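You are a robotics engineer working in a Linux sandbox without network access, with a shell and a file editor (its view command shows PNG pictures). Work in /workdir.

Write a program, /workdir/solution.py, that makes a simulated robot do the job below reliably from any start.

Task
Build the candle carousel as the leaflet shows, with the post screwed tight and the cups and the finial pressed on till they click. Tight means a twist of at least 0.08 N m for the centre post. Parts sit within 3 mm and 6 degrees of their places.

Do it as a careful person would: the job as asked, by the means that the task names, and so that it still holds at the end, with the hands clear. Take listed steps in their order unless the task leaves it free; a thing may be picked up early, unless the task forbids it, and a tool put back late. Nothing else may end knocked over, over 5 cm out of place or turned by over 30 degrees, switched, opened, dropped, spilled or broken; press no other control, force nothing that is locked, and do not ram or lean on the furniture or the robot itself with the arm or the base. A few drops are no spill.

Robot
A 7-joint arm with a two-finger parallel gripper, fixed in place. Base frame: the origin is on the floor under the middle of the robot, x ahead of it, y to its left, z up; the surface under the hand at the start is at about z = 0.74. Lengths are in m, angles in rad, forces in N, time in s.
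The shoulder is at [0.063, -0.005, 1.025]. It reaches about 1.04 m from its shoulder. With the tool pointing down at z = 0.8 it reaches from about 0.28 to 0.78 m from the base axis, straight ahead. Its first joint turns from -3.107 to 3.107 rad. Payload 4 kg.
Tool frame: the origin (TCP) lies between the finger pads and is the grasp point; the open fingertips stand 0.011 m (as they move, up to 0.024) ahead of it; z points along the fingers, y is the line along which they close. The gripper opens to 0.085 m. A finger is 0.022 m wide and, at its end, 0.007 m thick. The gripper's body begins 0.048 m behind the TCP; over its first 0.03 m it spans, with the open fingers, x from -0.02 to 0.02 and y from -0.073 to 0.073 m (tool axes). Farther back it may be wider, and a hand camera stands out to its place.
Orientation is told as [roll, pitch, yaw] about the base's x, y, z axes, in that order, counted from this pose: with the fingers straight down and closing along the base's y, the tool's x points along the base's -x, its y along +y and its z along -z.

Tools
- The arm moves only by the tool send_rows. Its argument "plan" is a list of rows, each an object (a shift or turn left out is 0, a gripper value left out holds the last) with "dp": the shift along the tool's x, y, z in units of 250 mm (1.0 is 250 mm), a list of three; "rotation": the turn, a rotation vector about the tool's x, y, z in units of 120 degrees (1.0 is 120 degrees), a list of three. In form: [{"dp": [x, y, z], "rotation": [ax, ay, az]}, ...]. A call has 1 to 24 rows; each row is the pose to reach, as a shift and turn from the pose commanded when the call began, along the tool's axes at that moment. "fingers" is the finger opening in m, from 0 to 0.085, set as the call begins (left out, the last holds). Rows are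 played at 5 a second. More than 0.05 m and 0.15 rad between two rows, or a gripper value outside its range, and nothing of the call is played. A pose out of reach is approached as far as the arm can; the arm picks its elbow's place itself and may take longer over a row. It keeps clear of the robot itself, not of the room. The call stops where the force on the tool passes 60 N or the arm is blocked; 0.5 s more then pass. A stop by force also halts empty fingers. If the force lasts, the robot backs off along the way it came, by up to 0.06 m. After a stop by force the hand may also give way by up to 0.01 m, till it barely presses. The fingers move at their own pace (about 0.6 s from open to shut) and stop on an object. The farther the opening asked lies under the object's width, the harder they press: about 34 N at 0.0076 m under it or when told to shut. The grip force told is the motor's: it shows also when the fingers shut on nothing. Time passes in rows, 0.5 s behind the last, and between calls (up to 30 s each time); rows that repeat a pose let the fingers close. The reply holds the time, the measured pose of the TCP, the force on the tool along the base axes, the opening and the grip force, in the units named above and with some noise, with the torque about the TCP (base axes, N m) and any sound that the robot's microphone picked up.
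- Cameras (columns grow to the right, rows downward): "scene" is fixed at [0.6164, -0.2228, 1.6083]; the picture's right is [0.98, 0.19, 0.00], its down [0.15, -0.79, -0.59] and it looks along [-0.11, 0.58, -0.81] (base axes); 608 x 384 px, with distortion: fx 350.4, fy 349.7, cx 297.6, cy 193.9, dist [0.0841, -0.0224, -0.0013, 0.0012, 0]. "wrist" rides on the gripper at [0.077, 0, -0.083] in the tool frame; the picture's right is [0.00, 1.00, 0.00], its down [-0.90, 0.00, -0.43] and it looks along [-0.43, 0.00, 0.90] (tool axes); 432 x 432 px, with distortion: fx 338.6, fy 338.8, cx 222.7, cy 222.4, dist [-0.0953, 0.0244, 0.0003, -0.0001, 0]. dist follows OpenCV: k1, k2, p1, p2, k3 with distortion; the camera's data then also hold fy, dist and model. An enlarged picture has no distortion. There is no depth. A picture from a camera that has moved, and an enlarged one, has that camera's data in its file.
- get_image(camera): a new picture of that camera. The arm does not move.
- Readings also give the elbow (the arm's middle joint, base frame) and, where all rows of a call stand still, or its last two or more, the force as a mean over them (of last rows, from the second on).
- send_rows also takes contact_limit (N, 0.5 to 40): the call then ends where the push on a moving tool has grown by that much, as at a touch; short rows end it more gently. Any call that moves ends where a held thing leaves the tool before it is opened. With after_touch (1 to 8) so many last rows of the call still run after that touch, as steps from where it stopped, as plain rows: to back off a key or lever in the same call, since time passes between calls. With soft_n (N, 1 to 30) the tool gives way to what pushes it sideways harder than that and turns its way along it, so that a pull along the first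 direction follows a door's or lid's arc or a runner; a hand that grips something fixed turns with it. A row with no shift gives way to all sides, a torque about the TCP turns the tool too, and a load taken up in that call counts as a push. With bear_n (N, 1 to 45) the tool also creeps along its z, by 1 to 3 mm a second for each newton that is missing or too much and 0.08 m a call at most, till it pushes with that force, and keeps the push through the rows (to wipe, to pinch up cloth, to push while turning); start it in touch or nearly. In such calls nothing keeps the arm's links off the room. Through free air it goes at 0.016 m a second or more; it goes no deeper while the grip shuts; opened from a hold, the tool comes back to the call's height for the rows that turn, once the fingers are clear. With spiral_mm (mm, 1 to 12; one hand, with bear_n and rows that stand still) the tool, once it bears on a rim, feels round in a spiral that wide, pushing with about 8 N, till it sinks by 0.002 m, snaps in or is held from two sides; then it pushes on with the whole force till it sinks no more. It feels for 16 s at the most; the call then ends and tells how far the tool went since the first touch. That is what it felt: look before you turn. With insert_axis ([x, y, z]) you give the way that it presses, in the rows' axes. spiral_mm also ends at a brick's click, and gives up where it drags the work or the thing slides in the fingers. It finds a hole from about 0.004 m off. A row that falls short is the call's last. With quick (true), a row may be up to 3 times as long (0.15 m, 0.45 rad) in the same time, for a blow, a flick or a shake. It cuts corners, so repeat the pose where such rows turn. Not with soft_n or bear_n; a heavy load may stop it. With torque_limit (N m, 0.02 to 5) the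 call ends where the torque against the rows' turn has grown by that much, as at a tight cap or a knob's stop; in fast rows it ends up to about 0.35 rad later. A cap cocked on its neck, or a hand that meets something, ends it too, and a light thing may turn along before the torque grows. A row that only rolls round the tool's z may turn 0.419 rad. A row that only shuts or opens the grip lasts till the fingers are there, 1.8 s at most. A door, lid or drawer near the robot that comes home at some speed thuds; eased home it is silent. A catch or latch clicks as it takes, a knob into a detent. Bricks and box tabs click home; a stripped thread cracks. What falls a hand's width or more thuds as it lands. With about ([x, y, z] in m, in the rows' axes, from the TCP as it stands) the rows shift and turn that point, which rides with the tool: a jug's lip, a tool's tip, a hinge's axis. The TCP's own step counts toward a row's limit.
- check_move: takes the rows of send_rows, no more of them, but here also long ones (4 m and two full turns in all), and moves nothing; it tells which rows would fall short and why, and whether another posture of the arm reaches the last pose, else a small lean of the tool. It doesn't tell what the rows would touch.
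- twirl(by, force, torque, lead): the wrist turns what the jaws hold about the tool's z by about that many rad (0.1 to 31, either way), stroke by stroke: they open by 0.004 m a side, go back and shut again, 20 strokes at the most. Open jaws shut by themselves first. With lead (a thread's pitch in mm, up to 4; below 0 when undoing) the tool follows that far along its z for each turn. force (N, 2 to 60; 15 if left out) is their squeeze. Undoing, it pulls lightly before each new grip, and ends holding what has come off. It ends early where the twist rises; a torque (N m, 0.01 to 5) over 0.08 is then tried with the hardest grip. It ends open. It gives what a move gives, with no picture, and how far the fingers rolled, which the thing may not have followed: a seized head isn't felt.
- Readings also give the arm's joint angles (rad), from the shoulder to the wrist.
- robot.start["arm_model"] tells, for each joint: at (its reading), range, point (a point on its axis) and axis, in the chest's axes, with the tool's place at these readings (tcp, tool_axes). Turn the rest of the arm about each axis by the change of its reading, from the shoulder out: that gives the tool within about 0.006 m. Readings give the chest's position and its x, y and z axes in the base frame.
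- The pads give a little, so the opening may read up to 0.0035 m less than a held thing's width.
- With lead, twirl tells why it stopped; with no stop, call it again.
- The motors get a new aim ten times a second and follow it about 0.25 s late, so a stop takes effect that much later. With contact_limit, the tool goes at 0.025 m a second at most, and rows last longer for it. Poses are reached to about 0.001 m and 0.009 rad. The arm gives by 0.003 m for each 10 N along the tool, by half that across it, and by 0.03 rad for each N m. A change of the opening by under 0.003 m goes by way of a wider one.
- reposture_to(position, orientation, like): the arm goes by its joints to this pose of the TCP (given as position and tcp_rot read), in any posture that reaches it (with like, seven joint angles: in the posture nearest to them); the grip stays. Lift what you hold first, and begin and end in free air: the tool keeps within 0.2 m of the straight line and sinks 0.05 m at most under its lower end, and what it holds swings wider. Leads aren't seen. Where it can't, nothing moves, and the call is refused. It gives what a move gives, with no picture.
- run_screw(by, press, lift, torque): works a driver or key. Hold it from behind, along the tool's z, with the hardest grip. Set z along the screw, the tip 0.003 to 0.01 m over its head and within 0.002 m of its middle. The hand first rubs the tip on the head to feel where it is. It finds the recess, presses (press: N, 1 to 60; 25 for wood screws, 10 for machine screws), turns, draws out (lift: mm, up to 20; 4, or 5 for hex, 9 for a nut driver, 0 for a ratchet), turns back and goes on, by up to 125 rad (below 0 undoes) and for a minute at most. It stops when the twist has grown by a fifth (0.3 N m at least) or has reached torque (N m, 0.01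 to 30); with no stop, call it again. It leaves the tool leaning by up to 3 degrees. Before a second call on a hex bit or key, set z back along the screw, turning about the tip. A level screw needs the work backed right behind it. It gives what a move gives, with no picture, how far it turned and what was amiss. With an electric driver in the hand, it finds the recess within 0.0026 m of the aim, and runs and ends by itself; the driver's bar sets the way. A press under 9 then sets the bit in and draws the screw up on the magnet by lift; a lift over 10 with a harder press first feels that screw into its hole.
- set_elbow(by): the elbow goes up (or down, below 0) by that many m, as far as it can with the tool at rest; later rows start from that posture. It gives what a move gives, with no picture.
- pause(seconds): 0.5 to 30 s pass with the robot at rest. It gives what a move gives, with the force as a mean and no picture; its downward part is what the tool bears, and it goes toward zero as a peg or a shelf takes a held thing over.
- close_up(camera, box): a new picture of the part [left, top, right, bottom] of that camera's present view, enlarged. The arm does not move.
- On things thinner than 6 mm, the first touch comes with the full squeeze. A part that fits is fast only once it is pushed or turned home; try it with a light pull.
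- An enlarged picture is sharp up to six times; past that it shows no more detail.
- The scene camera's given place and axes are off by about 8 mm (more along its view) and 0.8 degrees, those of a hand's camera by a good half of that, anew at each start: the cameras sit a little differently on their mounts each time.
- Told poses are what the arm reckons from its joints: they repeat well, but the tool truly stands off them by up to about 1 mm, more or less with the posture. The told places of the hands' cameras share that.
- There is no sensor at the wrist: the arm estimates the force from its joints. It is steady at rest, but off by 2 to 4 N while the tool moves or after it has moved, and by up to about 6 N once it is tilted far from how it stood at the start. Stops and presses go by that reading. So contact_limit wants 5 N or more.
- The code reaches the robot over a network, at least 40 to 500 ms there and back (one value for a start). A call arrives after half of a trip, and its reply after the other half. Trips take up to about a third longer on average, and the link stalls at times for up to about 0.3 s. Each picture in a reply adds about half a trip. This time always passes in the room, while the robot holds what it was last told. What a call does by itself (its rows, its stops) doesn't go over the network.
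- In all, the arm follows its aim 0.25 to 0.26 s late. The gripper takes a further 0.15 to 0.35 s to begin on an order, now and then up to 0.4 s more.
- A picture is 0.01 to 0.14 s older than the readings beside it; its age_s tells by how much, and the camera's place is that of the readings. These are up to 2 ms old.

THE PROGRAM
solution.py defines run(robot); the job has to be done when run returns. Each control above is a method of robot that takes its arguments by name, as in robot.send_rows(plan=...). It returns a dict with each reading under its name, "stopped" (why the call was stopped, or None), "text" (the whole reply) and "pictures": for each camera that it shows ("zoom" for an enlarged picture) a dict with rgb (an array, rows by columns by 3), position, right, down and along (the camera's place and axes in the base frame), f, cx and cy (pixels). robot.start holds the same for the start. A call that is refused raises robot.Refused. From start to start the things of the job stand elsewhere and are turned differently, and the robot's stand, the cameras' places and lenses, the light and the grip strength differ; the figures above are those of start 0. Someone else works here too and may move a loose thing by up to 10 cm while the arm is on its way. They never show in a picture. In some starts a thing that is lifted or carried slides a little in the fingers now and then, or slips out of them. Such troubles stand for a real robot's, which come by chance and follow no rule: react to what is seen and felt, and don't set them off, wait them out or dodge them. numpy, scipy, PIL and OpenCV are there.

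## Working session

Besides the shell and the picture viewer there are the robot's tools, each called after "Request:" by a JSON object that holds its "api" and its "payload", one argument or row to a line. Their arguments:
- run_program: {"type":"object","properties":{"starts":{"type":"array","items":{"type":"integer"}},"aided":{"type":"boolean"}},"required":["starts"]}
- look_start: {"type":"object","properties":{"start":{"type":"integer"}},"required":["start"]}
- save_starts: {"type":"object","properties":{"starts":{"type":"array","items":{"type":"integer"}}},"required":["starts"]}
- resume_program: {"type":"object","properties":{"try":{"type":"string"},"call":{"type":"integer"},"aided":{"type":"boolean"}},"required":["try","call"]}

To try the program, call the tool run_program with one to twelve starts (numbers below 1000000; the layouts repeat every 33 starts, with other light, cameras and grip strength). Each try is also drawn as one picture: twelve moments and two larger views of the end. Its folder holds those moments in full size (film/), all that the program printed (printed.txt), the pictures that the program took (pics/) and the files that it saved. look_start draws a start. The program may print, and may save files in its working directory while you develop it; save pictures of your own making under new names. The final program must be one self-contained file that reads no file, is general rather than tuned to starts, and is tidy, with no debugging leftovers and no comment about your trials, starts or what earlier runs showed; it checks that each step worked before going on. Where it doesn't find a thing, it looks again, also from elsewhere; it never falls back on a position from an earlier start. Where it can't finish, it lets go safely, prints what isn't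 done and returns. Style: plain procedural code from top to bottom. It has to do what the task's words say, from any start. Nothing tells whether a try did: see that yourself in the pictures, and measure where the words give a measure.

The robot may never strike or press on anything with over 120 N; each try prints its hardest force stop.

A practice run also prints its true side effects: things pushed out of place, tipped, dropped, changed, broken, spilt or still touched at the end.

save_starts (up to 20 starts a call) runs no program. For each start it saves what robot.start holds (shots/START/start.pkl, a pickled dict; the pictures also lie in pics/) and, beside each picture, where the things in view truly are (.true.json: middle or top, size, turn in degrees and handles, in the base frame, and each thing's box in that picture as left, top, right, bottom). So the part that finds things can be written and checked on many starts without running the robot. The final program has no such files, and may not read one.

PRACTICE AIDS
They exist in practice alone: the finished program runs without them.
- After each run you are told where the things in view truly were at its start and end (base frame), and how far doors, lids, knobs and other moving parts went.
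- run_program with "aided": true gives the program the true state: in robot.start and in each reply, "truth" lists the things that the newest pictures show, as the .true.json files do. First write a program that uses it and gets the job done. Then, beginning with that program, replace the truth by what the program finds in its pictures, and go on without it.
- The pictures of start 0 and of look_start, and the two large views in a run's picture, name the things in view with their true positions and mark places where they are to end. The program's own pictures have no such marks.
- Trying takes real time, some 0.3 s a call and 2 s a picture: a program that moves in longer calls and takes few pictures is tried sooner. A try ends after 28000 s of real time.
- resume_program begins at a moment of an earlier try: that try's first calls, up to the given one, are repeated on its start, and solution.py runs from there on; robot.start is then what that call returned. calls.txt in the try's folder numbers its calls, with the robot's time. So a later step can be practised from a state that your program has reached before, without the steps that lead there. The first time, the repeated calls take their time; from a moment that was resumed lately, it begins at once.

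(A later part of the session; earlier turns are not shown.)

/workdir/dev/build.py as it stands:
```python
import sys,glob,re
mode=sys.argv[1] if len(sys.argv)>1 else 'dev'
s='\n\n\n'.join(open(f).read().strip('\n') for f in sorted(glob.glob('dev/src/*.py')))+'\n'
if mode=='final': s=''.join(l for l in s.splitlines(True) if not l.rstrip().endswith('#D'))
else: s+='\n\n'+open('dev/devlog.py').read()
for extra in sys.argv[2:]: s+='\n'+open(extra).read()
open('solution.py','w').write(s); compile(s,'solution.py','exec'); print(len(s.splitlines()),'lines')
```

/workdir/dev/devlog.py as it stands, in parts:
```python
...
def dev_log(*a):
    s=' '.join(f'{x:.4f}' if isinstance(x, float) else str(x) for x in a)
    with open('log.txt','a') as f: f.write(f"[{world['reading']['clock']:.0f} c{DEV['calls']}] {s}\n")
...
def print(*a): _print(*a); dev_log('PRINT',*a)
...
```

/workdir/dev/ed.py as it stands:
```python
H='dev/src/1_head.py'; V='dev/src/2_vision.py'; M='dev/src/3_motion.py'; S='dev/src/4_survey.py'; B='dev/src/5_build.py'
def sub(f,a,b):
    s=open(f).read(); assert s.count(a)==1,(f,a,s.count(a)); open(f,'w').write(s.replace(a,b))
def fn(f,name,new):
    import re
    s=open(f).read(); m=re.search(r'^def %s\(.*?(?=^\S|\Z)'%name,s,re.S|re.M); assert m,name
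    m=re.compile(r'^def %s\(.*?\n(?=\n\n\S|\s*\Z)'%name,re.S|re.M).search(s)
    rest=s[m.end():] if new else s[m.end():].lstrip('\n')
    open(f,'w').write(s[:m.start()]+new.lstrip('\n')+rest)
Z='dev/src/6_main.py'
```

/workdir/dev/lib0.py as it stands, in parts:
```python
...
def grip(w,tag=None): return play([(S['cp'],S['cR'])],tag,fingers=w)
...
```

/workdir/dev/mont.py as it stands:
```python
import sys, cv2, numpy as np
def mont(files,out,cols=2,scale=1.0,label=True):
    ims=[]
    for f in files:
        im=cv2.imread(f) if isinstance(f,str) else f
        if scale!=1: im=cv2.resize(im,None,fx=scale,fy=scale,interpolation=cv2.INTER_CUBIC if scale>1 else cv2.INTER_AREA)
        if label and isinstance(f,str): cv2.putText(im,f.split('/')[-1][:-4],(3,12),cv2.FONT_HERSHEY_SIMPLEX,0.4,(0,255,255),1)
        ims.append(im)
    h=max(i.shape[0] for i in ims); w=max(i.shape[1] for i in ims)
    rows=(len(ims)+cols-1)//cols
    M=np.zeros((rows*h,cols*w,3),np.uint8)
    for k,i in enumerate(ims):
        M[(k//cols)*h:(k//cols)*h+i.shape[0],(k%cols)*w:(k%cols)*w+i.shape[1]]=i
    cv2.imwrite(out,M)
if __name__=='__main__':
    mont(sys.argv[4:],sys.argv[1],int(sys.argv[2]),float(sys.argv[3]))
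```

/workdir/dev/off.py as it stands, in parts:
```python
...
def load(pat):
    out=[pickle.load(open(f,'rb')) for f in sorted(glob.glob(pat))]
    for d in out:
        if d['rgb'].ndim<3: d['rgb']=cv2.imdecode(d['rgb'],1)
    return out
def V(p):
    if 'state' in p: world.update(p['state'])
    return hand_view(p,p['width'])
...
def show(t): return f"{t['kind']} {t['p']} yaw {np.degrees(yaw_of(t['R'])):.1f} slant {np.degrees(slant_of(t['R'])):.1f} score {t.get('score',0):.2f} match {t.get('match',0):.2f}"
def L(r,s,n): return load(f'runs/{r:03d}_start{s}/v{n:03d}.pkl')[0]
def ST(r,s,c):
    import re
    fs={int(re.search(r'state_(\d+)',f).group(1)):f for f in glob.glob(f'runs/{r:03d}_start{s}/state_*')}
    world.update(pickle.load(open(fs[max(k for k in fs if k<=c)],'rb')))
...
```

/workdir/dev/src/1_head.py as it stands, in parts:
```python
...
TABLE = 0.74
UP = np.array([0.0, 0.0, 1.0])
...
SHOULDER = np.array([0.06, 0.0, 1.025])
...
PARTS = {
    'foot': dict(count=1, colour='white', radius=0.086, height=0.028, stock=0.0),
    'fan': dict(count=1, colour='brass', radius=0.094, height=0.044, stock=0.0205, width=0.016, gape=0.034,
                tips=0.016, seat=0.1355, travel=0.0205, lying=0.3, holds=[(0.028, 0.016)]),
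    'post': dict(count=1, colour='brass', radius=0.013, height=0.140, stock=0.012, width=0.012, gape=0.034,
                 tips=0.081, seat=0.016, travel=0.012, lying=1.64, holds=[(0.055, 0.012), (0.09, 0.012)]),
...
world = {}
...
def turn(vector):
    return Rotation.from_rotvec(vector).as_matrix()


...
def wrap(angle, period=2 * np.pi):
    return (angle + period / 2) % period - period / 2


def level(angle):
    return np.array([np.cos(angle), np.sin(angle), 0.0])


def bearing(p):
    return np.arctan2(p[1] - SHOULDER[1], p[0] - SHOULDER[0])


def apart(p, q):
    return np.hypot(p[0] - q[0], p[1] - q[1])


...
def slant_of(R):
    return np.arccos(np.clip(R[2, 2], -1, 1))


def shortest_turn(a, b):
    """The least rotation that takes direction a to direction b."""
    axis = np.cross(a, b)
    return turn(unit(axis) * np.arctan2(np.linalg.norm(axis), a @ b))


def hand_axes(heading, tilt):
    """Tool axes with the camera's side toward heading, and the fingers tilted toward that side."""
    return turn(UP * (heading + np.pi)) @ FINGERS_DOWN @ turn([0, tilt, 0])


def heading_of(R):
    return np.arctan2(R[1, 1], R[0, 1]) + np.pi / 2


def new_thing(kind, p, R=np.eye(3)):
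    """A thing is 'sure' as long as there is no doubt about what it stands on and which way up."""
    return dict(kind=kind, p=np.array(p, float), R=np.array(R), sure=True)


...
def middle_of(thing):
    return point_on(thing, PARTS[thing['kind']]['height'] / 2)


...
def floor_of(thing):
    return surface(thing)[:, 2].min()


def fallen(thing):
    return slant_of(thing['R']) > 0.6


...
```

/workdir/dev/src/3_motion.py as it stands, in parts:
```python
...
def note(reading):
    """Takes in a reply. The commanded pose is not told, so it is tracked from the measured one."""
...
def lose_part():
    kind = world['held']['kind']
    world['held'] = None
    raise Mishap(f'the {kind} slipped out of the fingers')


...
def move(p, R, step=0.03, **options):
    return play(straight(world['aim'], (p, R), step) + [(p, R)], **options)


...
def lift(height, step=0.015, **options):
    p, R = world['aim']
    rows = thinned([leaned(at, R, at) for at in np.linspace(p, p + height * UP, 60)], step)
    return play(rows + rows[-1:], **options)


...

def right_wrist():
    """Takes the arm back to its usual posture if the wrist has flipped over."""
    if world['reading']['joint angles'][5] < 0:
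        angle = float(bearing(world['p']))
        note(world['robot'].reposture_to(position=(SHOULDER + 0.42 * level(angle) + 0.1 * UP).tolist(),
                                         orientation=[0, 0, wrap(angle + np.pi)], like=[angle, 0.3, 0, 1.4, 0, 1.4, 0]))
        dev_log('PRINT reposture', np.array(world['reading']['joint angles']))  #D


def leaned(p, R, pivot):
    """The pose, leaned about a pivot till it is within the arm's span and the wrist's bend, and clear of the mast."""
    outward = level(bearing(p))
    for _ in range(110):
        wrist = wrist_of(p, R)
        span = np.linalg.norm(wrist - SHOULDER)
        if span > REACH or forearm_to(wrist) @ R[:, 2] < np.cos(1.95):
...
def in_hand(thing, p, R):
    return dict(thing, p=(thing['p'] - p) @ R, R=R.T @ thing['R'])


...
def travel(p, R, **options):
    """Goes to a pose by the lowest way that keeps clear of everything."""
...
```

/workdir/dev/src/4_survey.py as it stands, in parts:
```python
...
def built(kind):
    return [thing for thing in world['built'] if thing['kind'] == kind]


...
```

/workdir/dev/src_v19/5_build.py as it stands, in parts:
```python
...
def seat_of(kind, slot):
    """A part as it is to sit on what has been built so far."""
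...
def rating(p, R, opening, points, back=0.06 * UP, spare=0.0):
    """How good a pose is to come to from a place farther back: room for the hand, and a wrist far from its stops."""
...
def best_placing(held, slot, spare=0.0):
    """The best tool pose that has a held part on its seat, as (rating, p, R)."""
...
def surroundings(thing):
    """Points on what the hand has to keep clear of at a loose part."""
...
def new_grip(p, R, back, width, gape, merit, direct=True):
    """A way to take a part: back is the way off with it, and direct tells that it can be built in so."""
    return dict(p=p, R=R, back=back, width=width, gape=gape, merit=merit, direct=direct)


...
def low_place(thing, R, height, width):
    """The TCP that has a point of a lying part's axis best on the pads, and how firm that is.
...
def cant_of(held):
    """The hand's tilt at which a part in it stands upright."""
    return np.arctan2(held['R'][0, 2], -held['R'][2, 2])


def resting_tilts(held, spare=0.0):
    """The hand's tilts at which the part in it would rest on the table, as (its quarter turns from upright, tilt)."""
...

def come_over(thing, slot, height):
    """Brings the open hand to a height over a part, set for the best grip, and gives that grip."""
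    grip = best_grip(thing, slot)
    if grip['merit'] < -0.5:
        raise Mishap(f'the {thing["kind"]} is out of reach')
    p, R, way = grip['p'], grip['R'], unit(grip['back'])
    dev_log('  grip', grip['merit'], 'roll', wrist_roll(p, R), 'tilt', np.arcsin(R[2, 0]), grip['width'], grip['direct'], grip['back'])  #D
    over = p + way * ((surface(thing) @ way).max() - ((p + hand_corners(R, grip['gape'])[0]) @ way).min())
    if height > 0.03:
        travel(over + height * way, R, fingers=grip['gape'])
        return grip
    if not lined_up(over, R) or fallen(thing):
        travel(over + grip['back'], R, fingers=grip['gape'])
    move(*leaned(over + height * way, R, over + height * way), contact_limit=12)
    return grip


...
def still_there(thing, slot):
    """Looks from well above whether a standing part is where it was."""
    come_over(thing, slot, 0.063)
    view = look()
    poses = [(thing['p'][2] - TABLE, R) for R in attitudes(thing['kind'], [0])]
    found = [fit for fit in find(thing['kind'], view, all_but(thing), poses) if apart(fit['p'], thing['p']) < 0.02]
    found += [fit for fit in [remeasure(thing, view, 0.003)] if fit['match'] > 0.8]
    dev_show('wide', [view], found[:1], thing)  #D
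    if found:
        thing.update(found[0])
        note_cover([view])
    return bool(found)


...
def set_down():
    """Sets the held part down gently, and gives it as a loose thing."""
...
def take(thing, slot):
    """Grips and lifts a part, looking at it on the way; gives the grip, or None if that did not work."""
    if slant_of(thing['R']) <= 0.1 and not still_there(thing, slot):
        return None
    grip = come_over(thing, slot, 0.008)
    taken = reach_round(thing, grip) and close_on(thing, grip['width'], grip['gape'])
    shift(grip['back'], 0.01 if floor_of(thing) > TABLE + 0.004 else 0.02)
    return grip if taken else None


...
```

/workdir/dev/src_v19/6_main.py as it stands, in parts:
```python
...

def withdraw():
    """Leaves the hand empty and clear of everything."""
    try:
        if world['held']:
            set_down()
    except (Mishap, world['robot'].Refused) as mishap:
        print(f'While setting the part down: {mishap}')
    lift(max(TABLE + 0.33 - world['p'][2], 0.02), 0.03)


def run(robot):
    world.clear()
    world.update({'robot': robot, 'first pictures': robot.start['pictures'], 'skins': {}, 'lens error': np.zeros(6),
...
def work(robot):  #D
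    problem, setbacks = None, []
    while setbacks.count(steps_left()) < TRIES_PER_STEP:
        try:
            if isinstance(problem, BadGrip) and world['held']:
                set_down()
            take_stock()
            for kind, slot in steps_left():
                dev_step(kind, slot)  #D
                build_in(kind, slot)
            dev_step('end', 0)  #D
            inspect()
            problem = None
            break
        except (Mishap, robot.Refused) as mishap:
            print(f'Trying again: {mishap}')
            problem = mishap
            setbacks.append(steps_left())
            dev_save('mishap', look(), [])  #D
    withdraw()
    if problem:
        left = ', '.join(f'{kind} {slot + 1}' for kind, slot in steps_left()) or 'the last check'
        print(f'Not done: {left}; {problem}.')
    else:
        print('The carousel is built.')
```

View /workdir/tmp/m.png

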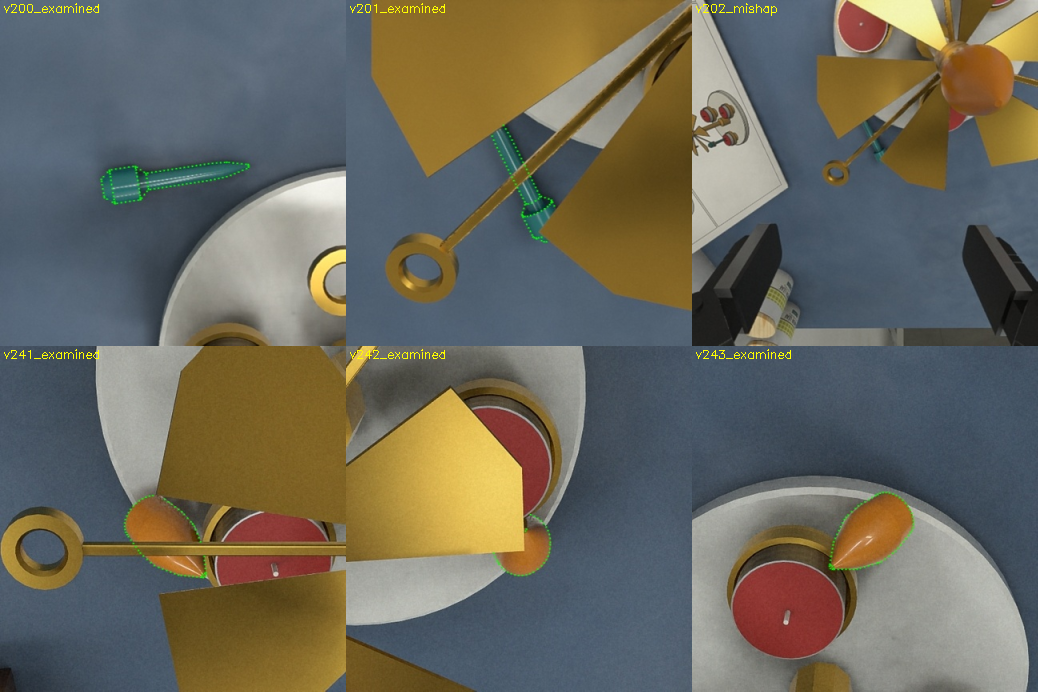

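```bash
cd /workdir; cat > tmp/e.py <<'E'
import sys; sys.path.insert(0,'dev')
from ed import *
fn(B,'fallen_grips','''
def way_off(p, R, gape, points):
    """The best way off with a part, as (rating, way): straight up, or else sideways out from under the fan."""
    tall, ahead = points[points[:, 2] > TABLE + 0.06], 0.13 * level(heading_of(R))
    if rating(p, R, gape, tall, 0.1 * UP) > 0:
        return rating(p, R, gape, points, 0.04 * UP), 0.04 * UP
    ways = [way for way in (-0.11 * R[:, 2], 0.03 * UP - ahead, 0.03 * UP + ahead) if rating(p, R, gape, tall, way) > 0]
    return max(((rating(p, R, gape, points, way) - 0.008, way) for way in ways), key=lambda choice: choice[0],
               default=(-1.0, UP))


def fallen_grips(thing, slot, points):
    """Grips on a part that has fallen: best such as get it upright, else such as turn or move it."""
    kind, part, axis = thing['kind'], PARTS[thing['kind']], thing['R'][:, 2]
    holds = [(0, height, width) for height, width in part['holds']]
    if part['height'] < 0.07 and abs(axis[2]) < 0.2:
        holds.append((np.pi / 2, part['height'] / 2, part['height']))
    headings = [(np.arctan2(axis[1], axis[0]) + angle, abs(np.sin(angle)) * np.hypot(*axis[:2]))
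                for angle in np.arange(12) * np.pi / 6]
    for number, (across, height, width) in enumerate(holds):
        for R, skew in ((hand_axes(heading + across, tilt), skew) for heading, skew in headings if skew < 0.35
                        for tilt in np.linspace(-0.7, 1, 11)):
            p, firmness = low_place(thing, R, height, width)
            merit, back = way_off(p, R, width + 0.012, points)
            if merit < -0.5:
                continue
            merit = min(merit, 0.008) + 2 * firmness - 0.003 * number - 0.15 * skew
            held = in_hand(thing, p, R)
            direct = (number == 0 and skew < 0.05 and abs(cant_of(held)) < (1.3 if kind == 'drop' else 0.3)
                      and best_placing(held, slot, 0.013)[0] > 0)
            turns, tilt = (0, cant_of(held)) if direct else min(resting_tilts(held, 0.1), default=(4, 0))
            merit -= 0.02 * max(turns, number > 0) + 0.004 * abs(tilt)
            yield new_grip(p, R, back, width, width + 0.012, merit, direct)
''')
fn(B,'best_grip','''
def best_grip(thing, slot):
    points = surroundings(thing)
    under_fan = any(apart(thing['p'], fan['p']) < 0.11 and thing['p'][2] < TABLE + 0.06 for fan in built('fan'))
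    grips = (fallen_grips if fallen(thing) or under_fan else standing_grips)(thing, slot, points)
    return max(grips, key=lambda grip: grip['merit'], default=dict(merit=-1.0))
''')
E
python3 tmp/e.py; cat > tmp/t.py <<'E'
exec(open('dev/off.py').read())
for a,c in (((24,33,203),550),((24,36,244),595),((24,33,288),741)):
    ST(a[0],a[1],c); V(L(*a)); t=[t for t in world['loose'] if not t['sure'] or slant_of(t['R'])>0.3][-1]; t0=time.time()
    g=best_grip(t,0); print(show(t),time.time()-t0); print({k:v for k,v in g.items() if k!='R'}, 'R' in g and (np.arcsin(g['R'][2,0]),heading_of(g['R'])))
E
python3 tmp/t.py
```

```text
drop [0.5699 0.565  0.7424] yaw -1.2 slant 84.6 score 0.82 match 0.88 0.11417102813720703
{'merit': -1.0} False
finial [0.4985 0.2023 0.7607] yaw -2.0 slant 35.4 score 0.57 match 0.93 0.41826796531677246
{'p': array([0.5024, 0.2015, 0.7903]), 'back': array([-0.0807, -0.102 ,  0.03  ]), 'width': 0.0196, 'gape': 0.0316, 'merit': np.float64(-0.06220368717440138), 'direct': np.False_} (np.float64(-0.53), np.float64(4.043144803805963))
drop [0.5376 0.4576 0.7577] yaw 1.2 slant 84.7 score 0.80 match 0.89 0.6254487037658691
{'p': array([0.4831, 0.4386, 0.7828]), 'back': array([-0.0489, -0.0171,  0.0971]), 'width': 0.0144, 'gape': 0.0264, 'merit': np.float64(-0.0002000720135872172), 'direct': np.True_} (np.float64(0.4899999999999999), np.float64(0.3356630487841803))
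```

```bash
cd /workdir; cat > tmp/e.py <<'E'
import sys; sys.path.insert(0,'dev')
from ed import *
fn(B,'fallen_grips','''
def hands_across(thing, angle):
    """Tool axes within reach that close at about an angle to a part's axis, each with how far off that is."""
    axis, far = thing['R'][:, 2], middle_of(thing) + 0.03 * level(bearing(thing['p'])) + 0.06 * UP
    for heading in np.arctan2(axis[1], axis[0]) + np.arange(12) * np.pi / 6:
        for tilt in np.linspace(-0.7, 1, 11):
            if abs(angle_between(axis, level(heading + np.pi / 2)) - angle) < 0.35:
                R = leaned(far, hand_axes(heading, tilt), far)[1]
                yield R, abs(angle_between(axis, R[:, 1]) - angle)


def fallen_grips(thing, slot, points):
    """Grips on a part that has fallen: best such as get it upright, else such as turn or move it."""
    kind, part = thing['kind'], PARTS[thing['kind']]
    holds = [(np.pi / 2, height, width) for height, width in part['holds']]
    if part['height'] < 0.07 and abs(thing['R'][2, 2]) < 0.2:
        holds.append((0, part['height'] / 2, part['height']))
    for number, (angle, height, width) in enumerate(holds):
        for R, skew in hands_across(thing, angle):
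            p, firmness = low_place(thing, R, height, width)
            merit, back = way_off(p, R, width + 0.012, points)
            if merit < -0.5:
                continue
            merit = min(merit, 0.008) + 2 * firmness - 0.003 * number - 0.15 * skew - 0.02 * abs(R[2, 1])
            held = in_hand(thing, p, R)
            direct = (number == 0 and skew < 0.05 and abs(cant_of(held)) < (1.3 if kind == 'drop' else 0.3)
                      and best_placing(held, slot, 0.013)[0] > 0)
            turns, tilt = (0, cant_of(held)) if direct else min(resting_tilts(held, 0.1), default=(4, 0))
            merit -= 0.02 * max(turns, number > 0) + 0.004 * abs(tilt)
            yield new_grip(p, R, back, width, width + 0.012, merit, direct)
''')
sub(H,'''def shortest_turn(a, b):''','''def angle_between(a, b):
    """The angle between two lines, given by their directions."""
    return np.arccos(min(abs(a @ b), 1))


def shortest_turn(a, b):''')
E
python3 tmp/e.py; python3 tmp/t.py; cat > tmp/t2.py <<'E'
exec(open('dev/off.py').read())
# coverage of fallen grips over the table
ST(25,50,22); world['loose']=[]; world['cover'][:]=1; world['leaflet']=None
world['built']=built('foot')
for k,s in (('post',0),('cup',0),('cup',1),('cup',2),('tealight',0),('tealight',1),('tealight',2),('fan',0)): world['built'].append(seat_of(k,s))
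for kind,sl in (('post',1.64),('cup',0.92),('tealight',1.57),('tealight',np.pi),('finial',1.63),('drop',1.465)):
    print(kind,sl)
    for r in (0.24,0.3,0.45,0.6,0.7,0.76,0.82,0.88,0.94):
        out=[]
        for a in np.arange(8)*np.pi/4:
            R=turn(sl*level(a-0.5+np.pi/2)); t=new_thing(kind,np.zeros(3),R); t['p']=SHOULDER*(1,1,0)+r*level(-0.5)-middle_of(t)*(1,1,0)+(TABLE-floor_of(t))*UP
            g=best_grip(t,0); out.append('   --   ' if g['merit']<-0.5 else f"{g['merit']*1000:4.0f}{'D' if g['direct'] else ' '}{abs(g['R'][2,1])*100:2.0f} ")
        print(' ',r,'|'.join(out))
E
time python3 tmp/t2.py
```

```text
drop [0.5699 0.565  0.7424] yaw -1.2 slant 84.6 score 0.82 match 0.88 0.7744338512420654
{'p': array([0.5197, 0.5896, 0.7701]), 'back': array([0.  , 0.  , 0.04]), 'width': 0.0144, 'gape': 0.0264, 'merit': np.float64(-0.002825708635301489), 'direct': np.True_} (np.float64(-0.38359781755162087), np.float64(2.600020125105378))
finial [0.4985 0.2023 0.7607] yaw -2.0 slant 35.4 score 0.57 match 0.93 0.36653804779052734
{'p': array([0.5024, 0.2015, 0.7903]), 'back': array([-0.0807, -0.102 ,  0.03  ]), 'width': 0.0196, 'gape': 0.0316, 'merit': np.float64(-0.06283316410673112), 'direct': np.False_} (np.float64(-0.53), np.float64(4.043144803805963))
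drop [0.5376 0.4576 0.7577] yaw 1.2 slant 84.7 score 0.80 match 0.89 0.5971314907073975
{'p': array([0.4831, 0.4386, 0.7828]), 'back': array([-0.0489, -0.0171,  0.0971]), 'width': 0.0144, 'gape': 0.0264, 'merit': np.float64(-0.000200072013587199), 'direct': np.True_} (np.float64(0.4899999999999999), np.float64(0.3356630487841803))Traceback (most recent call last):
  File "/workdir/tmp/t2.py", line 3, in <module>
    ST(25,50,22); world['loose']=[]; world['cover'][:]=1; world['leaflet']=None
    ~~^^^^^^^^^^
  File "<string>", line 26, in ST
ValueError: max() iterable argument is empty

real	0m0.981s
user	0m1.056s
sys	0m0.107s
```

```bash
cd /workdir; sed -i 's/ST(25,50,22)/ST(25,50,30)/' tmp/t2.py; time python3 tmp/t2.py
```

```text
post 1.64
  0.24   16  0 |  16  0 |  16  0 |  -1  0 |  -1  0 |  -1  0 |  16  0 |  16  0 
  0.3   16  0 |  16  0 |  16  0 |  -0  0 |  -0  0 |  -0  0 |  16  0 |  16  0 
  0.45   16  0 |  16  0 |  16  0 |  16  0 |  -0  0 |  16  0 |  16  0 |  16  0 
  0.6   -0  0 |  -0  0 |  17  0 |  16  0 |  -0  0 |  16  0 |  17  0 |  -0  0 
  0.7   -0  0 |  -1  0 |   9 16 |  17  0 |  -0  0 |  17  0 |   9 16 |  -1  0 
  0.76   -1  0 |  -2  1 |  -9 25 |  17  0 |  -1  0 |  17  0 |  -9 25 |  -2  1 
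  0.82   -2  0 |  -3  1 | -18 43 |  17  0 |  -2  0 |  17  0 | -18 43 |  -3  1 
  0.88   -2  0 | -18 22 |   --   |  11 19 |  -3  0 |   9 19 |   --   | -18 22 
  0.94   -3  0 |   --   |   --   |   --   |  -9  0 |   --   |   --   |   --   
cup 0.92
  0.24   19  0 |  19  0 |  19  0 |  -0  0 |  -0  0 |  -0  0 |  19  0 |  19  0 
  0.3   19  0 |  19  0 |  19  0 |  -0  0 |  -0  0 |  -0  0 |  19  0 |  19  0 
  0.45   18  0 |  19  0 |  19  0 |  19  0 |  -0  0 |  19  0 |  19  0 |  19  0 
  0.6   17  0 |  18  0 |  20  0 |  20  0 |  18  0 |  20  0 |  20  0 |  18  0 
  0.7   16  0 |  11  5 |  10  6 |  20  0 |  18  0 |  20  0 |  10  6 |  11  5 
  0.76   -0  0 |  -0  0 | -11 25 |  20  0 |  18  0 |  20  0 | -11 25 |  -0  0 
  0.82   -0  0 |  -1  0 | -33 43 |  20  0 |  18  0 |  20  0 | -33 43 |  -1  0 
  0.88   -1  0 | -21 19 | -87 62 |  -3 19 |  19  0 |  -3 19 | -87 62 | -21 19 
  0.94    --   |   --   |   --   |   --   |  17  0 |   --   |   --   |   --   
tealight 1.57
  0.24   17  0 |  17  0 |  17  0 |  -1  0 |  -1  0 |  -1  0 |  17  0 |  17  0 
  0.3   17  0 |  17  0 |  17  0 |  -0  0 |  -0  0 |  -0  0 |  17  0 |  17  0 
  0.45   14  0 |  17  0 |  17  0 |  17  0 |  -0  0 |  17  0 |  17  0 |  17  0 
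  0.6   -0  0 |  -0  0 |  18  0 |  17  0 |  -0  0 |  17  0 |  18  0 |  -0  0 
  0.7   -0  0 |  -1  0 |  13 17 |  18  0 |  -0  0 |  18  0 |  13 17 |  -1  0 
  0.76   -1  0 |  -2  1 |   0 42 |  18  0 |  -1  0 |  18  0 |   1 42 |  -2  1 
  0.82   -2  0 |  -3  0 |  -3  0 |  18  0 |  -2  0 |  18  0 |  -3  0 |  -3  0 
  0.88   -3  0 | -14 22 |  -3  0 |  11 19 |  -2  0 |  11 19 |  -3  0 | -12 22 
  0.94    --   |   --   |   --   |   --   |  -3  0 |   --   |   --   |   --   
tealight 3.141592653589793
  0.24  -11  0 | -11  0 | -11  0 | -11  0 | -11  0 | -11  0 | -11  0 | -11  0 
  0.3  -11  0 | -11  0 | -11  0 | -11  0 | -11  0 | -11  0 | -11  0 | -11  0 
  0.45  -11  0 | -11  0 | -11  0 | -11  0 | -11  0 | -11  0 | -11  0 | -11  0 
  0.6   -9  0 |  -9  0 |  -9  0 |  -9  0 |  -9  0 |  -9  0 |  -9  0 |  -9  0 
  0.7   -9  0 |  -9  0 |  -9  0 |  -9  0 |  -9  0 |  -9  0 |  -9  0 |  -9  0 
  0.76   -9  0 |  -9  0 |  -9  0 |  -9  0 |  -9  0 |  -9  0 |  -9  0 |  -9  0 
  0.82   -9  0 |  -9  0 |  -9  0 |  -9  0 |  -9  0 |  -9  0 |  -9  0 |  -9  0 
  0.88   -9  0 |  -9  0 |  -9  0 |  -9  0 |  -9  0 |  -9  0 |  -9  0 |  -9  0 
  0.94    --   | -11  1 |   --   | -11  1 |   --   | -11  1 |   --   | -11  1 
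finial 1.63
  0.24    9  0 |  10  0 |  10  0 |  -3  0 |  -1  0 |  -1  0 |   9  0 |   9  0 
  0.3    9  0 |  10  0 |  10  0 |  -0  0 |  -0  0 |  -0  0 |   9  0 |   9  0 
  0.45    9  0 |  10  0 |  10  0 |   9  0 |  -0  0 |   9  0 |   9  0 |   9  0 
  0.6   -0  0 |  -0  0 |  13  0 |   9  0 |  -0  0 |   9  0 |  15  0 |  -0  0 
  0.7   -0  0 |  -1  0 |   3 17 |  14  0 |  -0  0 |  15  0 |   4 17 |  -1  0 
  0.76   -5  0 |  -4  2 | -11 25 |  14  0 |  -2  0 |  15  0 | -11 25 |  -6  1 
  0.82   -4  0 |  -7  1 | -12  0 |  14  0 |  -5  0 |  15  0 | -12  0 |  -7  1 
  0.88   -6  0 | -22 22 | -13  0 |   7 19 |  -8  0 |   5 19 | -12  0 | -21 22 
  0.94    --   |   --   |   --   |   --   |   --   |   --   |   --   |   --   
drop 1.465
  0.24   13D 0 |  13D 0 |  14D 0 |  -3  0 |  -2  0 |  -3  0 |  13D 0 |  14D 0 
  0.3   13D 0 |  13D 0 |  14D 0 |  -2  0 |  -2  0 |  -3  0 |  13D 0 |  14D 0 
  0.45   13D 0 |  13D 0 |  14D 0 |  14D 0 |  -0  0 |  14D 0 |  13D 0 |  14D 0 
  0.6   11D 0 |  13D 0 |  14D 0 |  14D 0 |  13D 0 |  14D 0 |  14D 0 |  14D 0 
  0.7   -3  0 |  -2  0 |   9D 7 |  14D 0 |  13D 0 |  14D 0 |   9D 7 |  -2  0 
  0.76   -4  0 |  -5  1 |  -2D26 |  14D 0 |  13D 0 |  14D 0 | -16 25 |  -4  1 
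  0.82   -6  0 |  -7  0 | -29  0 |  14D 0 |  14D 0 |  14D 0 | -29  0 |  -7  0 
  0.88   -7  0 | -39 22 | -30  0 | -22D22 |  13D 0 | -23D22 | -30  0 | -36 22 
  0.94   -8  0 |   --   |   --   |   --   |  13D 0 |   --   |   --   |   --   
real	1m18.291s
user	1m18.350s
sys	0m0.096s
```

```bash
cd /workdir; cat > tmp/e.py <<'E'
import sys; sys.path.insert(0,'dev')
from ed import *
sub(B,"- 0.02 * abs(R[2, 1])","- 0.03 * abs(R[2, 1])")
sub(B,'''def come_over(thing, slot, height):
    """Brings the open hand to a height over a part, set for the best grip, and gives that grip."""''','''def come_over(thing, slot, close):
    """Brings the open hand well over a part or close over it, set for the best grip, and gives that grip."""''')
sub(B,'''    if height > 0.03:
        travel(over + height * way, R, fingers=grip['gape'])''','''    if not close:
        travel(over + grip['back'] + 0.023 * way, R, fingers=grip['gape'])''')
sub(B,"move(*leaned(over + height * way, R, over + height * way), contact_limit=12)","move(*leaned(over + 0.008 * way, R, over + 0.008 * way), contact_limit=12)")
sub(B,"come_over(thing, slot, 0.063)","come_over(thing, slot, close=False)")
sub(B,"come_over(thing, slot, 0.008)","come_over(thing, slot, close=True)")
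fn(M,'right_wrist','''
def right_wrist():
    """Takes the arm back to its usual posture if the wrist has flipped over."""
    angle = min(float(bearing(world['p'])), 1.1)
    for radius, height in ((0.42, 0.1), (0.5, 0.2), (0.35, 0.25), (0.55, 0.05)):
        if world['reading']['joint angles'][5] > 0:
            return
        try:
            note(world['robot'].reposture_to(position=(SHOULDER + radius * level(angle) + height * UP).tolist(),
                                             orientation=[0, 0, wrap(angle + np.pi)],
                                             like=[angle, 0.3, 0, 1.4, 0, 1.4, 0]))
        except world['robot'].Refused as refusal:
            print(f'Trying another posture: {refusal}')
        dev_log('PRINT reposture', np.array(world['reading']['joint angles']))  #D
''')
fn(Z,'withdraw','''
def withdraw():
    """Leaves the hand empty and clear of everything."""
    for _ in range(3):
        try:
            if world['held']:
                set_down()
            lift(max(TABLE + 0.33 - world['p'][2], 0.02), 0.03)
            return
        except (Mishap, world['robot'].Refused) as mishap:
            print(f'While withdrawing: {mishap}')
''')
sub(Z,"        except (Mishap, robot.Refused) as mishap:\n","        except (Mishap, robot.Refused, ValueError, LookupError, cv2.error) as mishap:\n            isinstance(mishap, Mishap) or dev_log('PRINT NOT A MISHAP', __import__('traceback').format_exc())  #D\n")
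E
python3 tmp/e.py; cat > tmp/t3.py <<'E'
import glob,pickle,numpy as np,re,sys
np.set_printoptions(precision=3,suppress=True)
for d in sorted(glob.glob('runs/01[3-9]_*')+glob.glob('runs/02[45]_*')):
    last={}
    fs=sorted(glob.glob(d+'/v[0-9][0-9][0-9].pkl')); prev=None
    for f in fs:
        v=pickle.load(open(f,'rb')); T=v.get('truth') or []
        for x in T:
            if x['name'] in('carousel foot','drop block','peg board','leaflet'):
                c=np.array(x['centre'])
                if x['name'] in last and np.linalg.norm(c-last[x['name']][0])>0.012: print(d,f[-8:-4],x['name'],c-last[x['name']][0],'since',last[x['name']][1])
                last[x['name']]=(c,f[-8:-4])
        if prev and not v['state']['held'] and not prev['state']['held']:
            for t in v['state']['loose']:
                if t['kind'] in('cup','tealight','finial') and np.hypot(*(t['p']-v['tp'])[:2])<0.03 and v['tp'][2]<0.9 and t.get('sure',True):
                    ds=[np.hypot(*(np.array(x['centre'])-t['p'])[:2]) for x in T]
                    if min(ds,default=1)>0.012: print(d,f[-8:-4],t['kind'],'gone; hand z',round(v['tp'][2],3),round(min(ds,default=1),3))
        prev=v
E
python3 tmp/t3.py
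```

```text
runs/014_start0 v009 carousel foot [-0.015 -0.021  0.   ] since v008
runs/015_start6 v046 tealight gone; hand z 0.788 0.073
runs/015_start6 v047 tealight gone; hand z 0.839 0.073
runs/016_start17 v028 cup gone; hand z 0.794 0.067
runs/016_start17 v029 cup gone; hand z 0.794 0.067
runs/016_start19 v036 cup gone; hand z 0.796 0.083
runs/016_start19 v037 cup gone; hand z 0.796 0.083
runs/016_start7 v027 cup gone; hand z 0.848 0.015
runs/016_start7 v028 cup gone; hand z 0.793 0.068
runs/016_start7 v029 cup gone; hand z 0.794 0.085
runs/017_start19 v014 finial gone; hand z 0.791 0.018
runs/017_start19 v015 finial gone; hand z 0.767 0.018
runs/017_start19 v021 finial gone; hand z 0.79 0.018
runs/017_start19 v022 finial gone; hand z 0.763 0.019
runs/019_start37 v043 tealight gone; hand z 0.786 1
runs/024_start33 v009 carousel foot [-0.016 -0.022  0.   ] since v008
runs/024_start34 v181 finial gone; hand z 0.79 0.018
runs/024_start34 v185 finial gone; hand z 0.79 0.018
runs/024_start34 v189 finial gone; hand z 0.79 0.018
runs/024_start34 v193 finial gone; hand z 0.79 0.018
runs/024_start34 v197 finial gone; hand z 0.789 0.018
runs/024_start34 v209 finial gone; hand z 0.789 0.018
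runs/024_start34 v213 finial gone; hand z 0.79 0.018
runs/024_start34 v217 finial gone; hand z 0.79 0.018
runs/024_start34 v221 finial gone; hand z 0.79 0.018
runs/024_start34 v225 finial gone; hand z 0.79 0.018
runs/024_start34 v238 finial gone; hand z 0.79 0.018
runs/024_start34 v242 finial gone; hand z 0.79 0.018
runs/024_start34 v246 finial gone; hand z 0.79 0.018
runs/024_start34 v250 finial gone; hand z 0.79 0.018
runs/024_start34 v254 finial gone; hand z 0.79 0.018
runs/024_start34 v266 finial gone; hand z 0.79 0.018
runs/024_start34 v270 finial gone; hand z 0.791 0.018
runs/024_start34 v274 finial gone; hand z 0.79 0.018
runs/024_start34 v278 finial gone; hand z 0.791 0.018
runs/024_start34 v282 finial gone; hand z 0.789 0.018
runs/024_start34 v294 finial gone; hand z 0.79 0.018
runs/024_start34 v298 finial gone; hand z 0.789 0.018
runs/024_start34 v302 finial gone; hand z 0.79 0.018
runs/024_start34 v306 finial gone; hand z 0.79 0.018
runs/024_start34 v310 finial gone; hand z 0.79 0.018
runs/024_start34 v320 finial gone; hand z 0.79 0.018
runs/024_start34 v324 finial gone; hand z 0.789 0.018
runs/024_start34 v328 finial gone; hand z 0.79 0.018
runs/024_start34 v332 finial gone; hand z 0.79 0.018
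runs/024_start34 v336 finial gone; hand z 0.79 0.018
runs/024_start34 v340 finial gone; hand z 0.789 0.018
runs/024_start38 v226 finial gone; hand z 0.79 0.019
runs/024_start38 v227 finial gone; hand z 0.766 0.019
runs/024_start38 v233 finial gone; hand z 0.792 0.019
runs/024_start38 v234 finial gone; hand z 0.766 0.019
runs/024_start41 v068 cup gone; hand z 0.792 0.083
runs/024_start41 v216 finial gone; hand z 0.791 0.018
runs/024_start41 v217 finial gone; hand z 0.768 0.018
runs/024_start41 v223 finial gone; hand z 0.79 0.017
runs/024_start41 v224 finial gone; hand z 0.767 0.018
runs/024_start41 v230 finial gone; hand z 0.792 0.018
runs/024_start41 v231 finial gone; hand z 0.766 0.018
runs/024_start45 v305 finial gone; hand z 0.791 0.019
runs/024_start45 v306 finial gone; hand z 0.766 0.019
runs/024_start45 v312 finial gone; hand z 0.789 0.018
runs/024_start45 v313 finial gone; hand z 0.763 0.018
runs/024_start47 v195 finial gone; hand z 0.79 0.017
runs/024_start47 v196 finial gone; hand z 0.767 0.017
runs/024_start47 v202 finial gone; hand z 0.788 0.017
runs/024_start47 v203 finial gone; hand z 0.763 0.017
runs/025_start46 v056 cup gone; hand z 0.792 0.078
```

```bash
cd /workdir; cat > dev/slip.py <<'E'
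# practice only: lets go of each kind of part once while it is carried
SLIP_KINDS=['post','cup','tealight','fan','finial','drop','drop']
_play=play
def play(poses, **options):
    held=world['held']
    if held and held['kind'] in SLIP_KINDS and not options and 'beside' not in held['home']:
        rng=np.random.default_rng(int(world['reading']['clock']*1000))
        lifting=apart(poses[-1][0],held['home']['p'])<0.03 and poses[-1][0][2]>world['p'][2]+0.03 and rng.random()<0.3
        if lifting or len(poses)>5 and apart(poses[0][0],poses[-1][0])>0.08:
            SLIP_KINDS.remove(held['kind'])
            k=len(poses)-1 if lifting else int(rng.integers(1,len(poses)-2))
            _play(poses[:k]); world['held']=None
            dev_log('PRINT FORCED SLIP',held['kind'],k,len(poses),'lifting' if lifting else '')
            _play(poses[k:k+4],fingers=held['width']+0.012)
            world['held']=held; lose_part()
    return _play(poses, **options)
E
cp -r dev/src dev/src_v20; python3 dev/build.py dev dev/slip.py
```

```text
2019 lines
```

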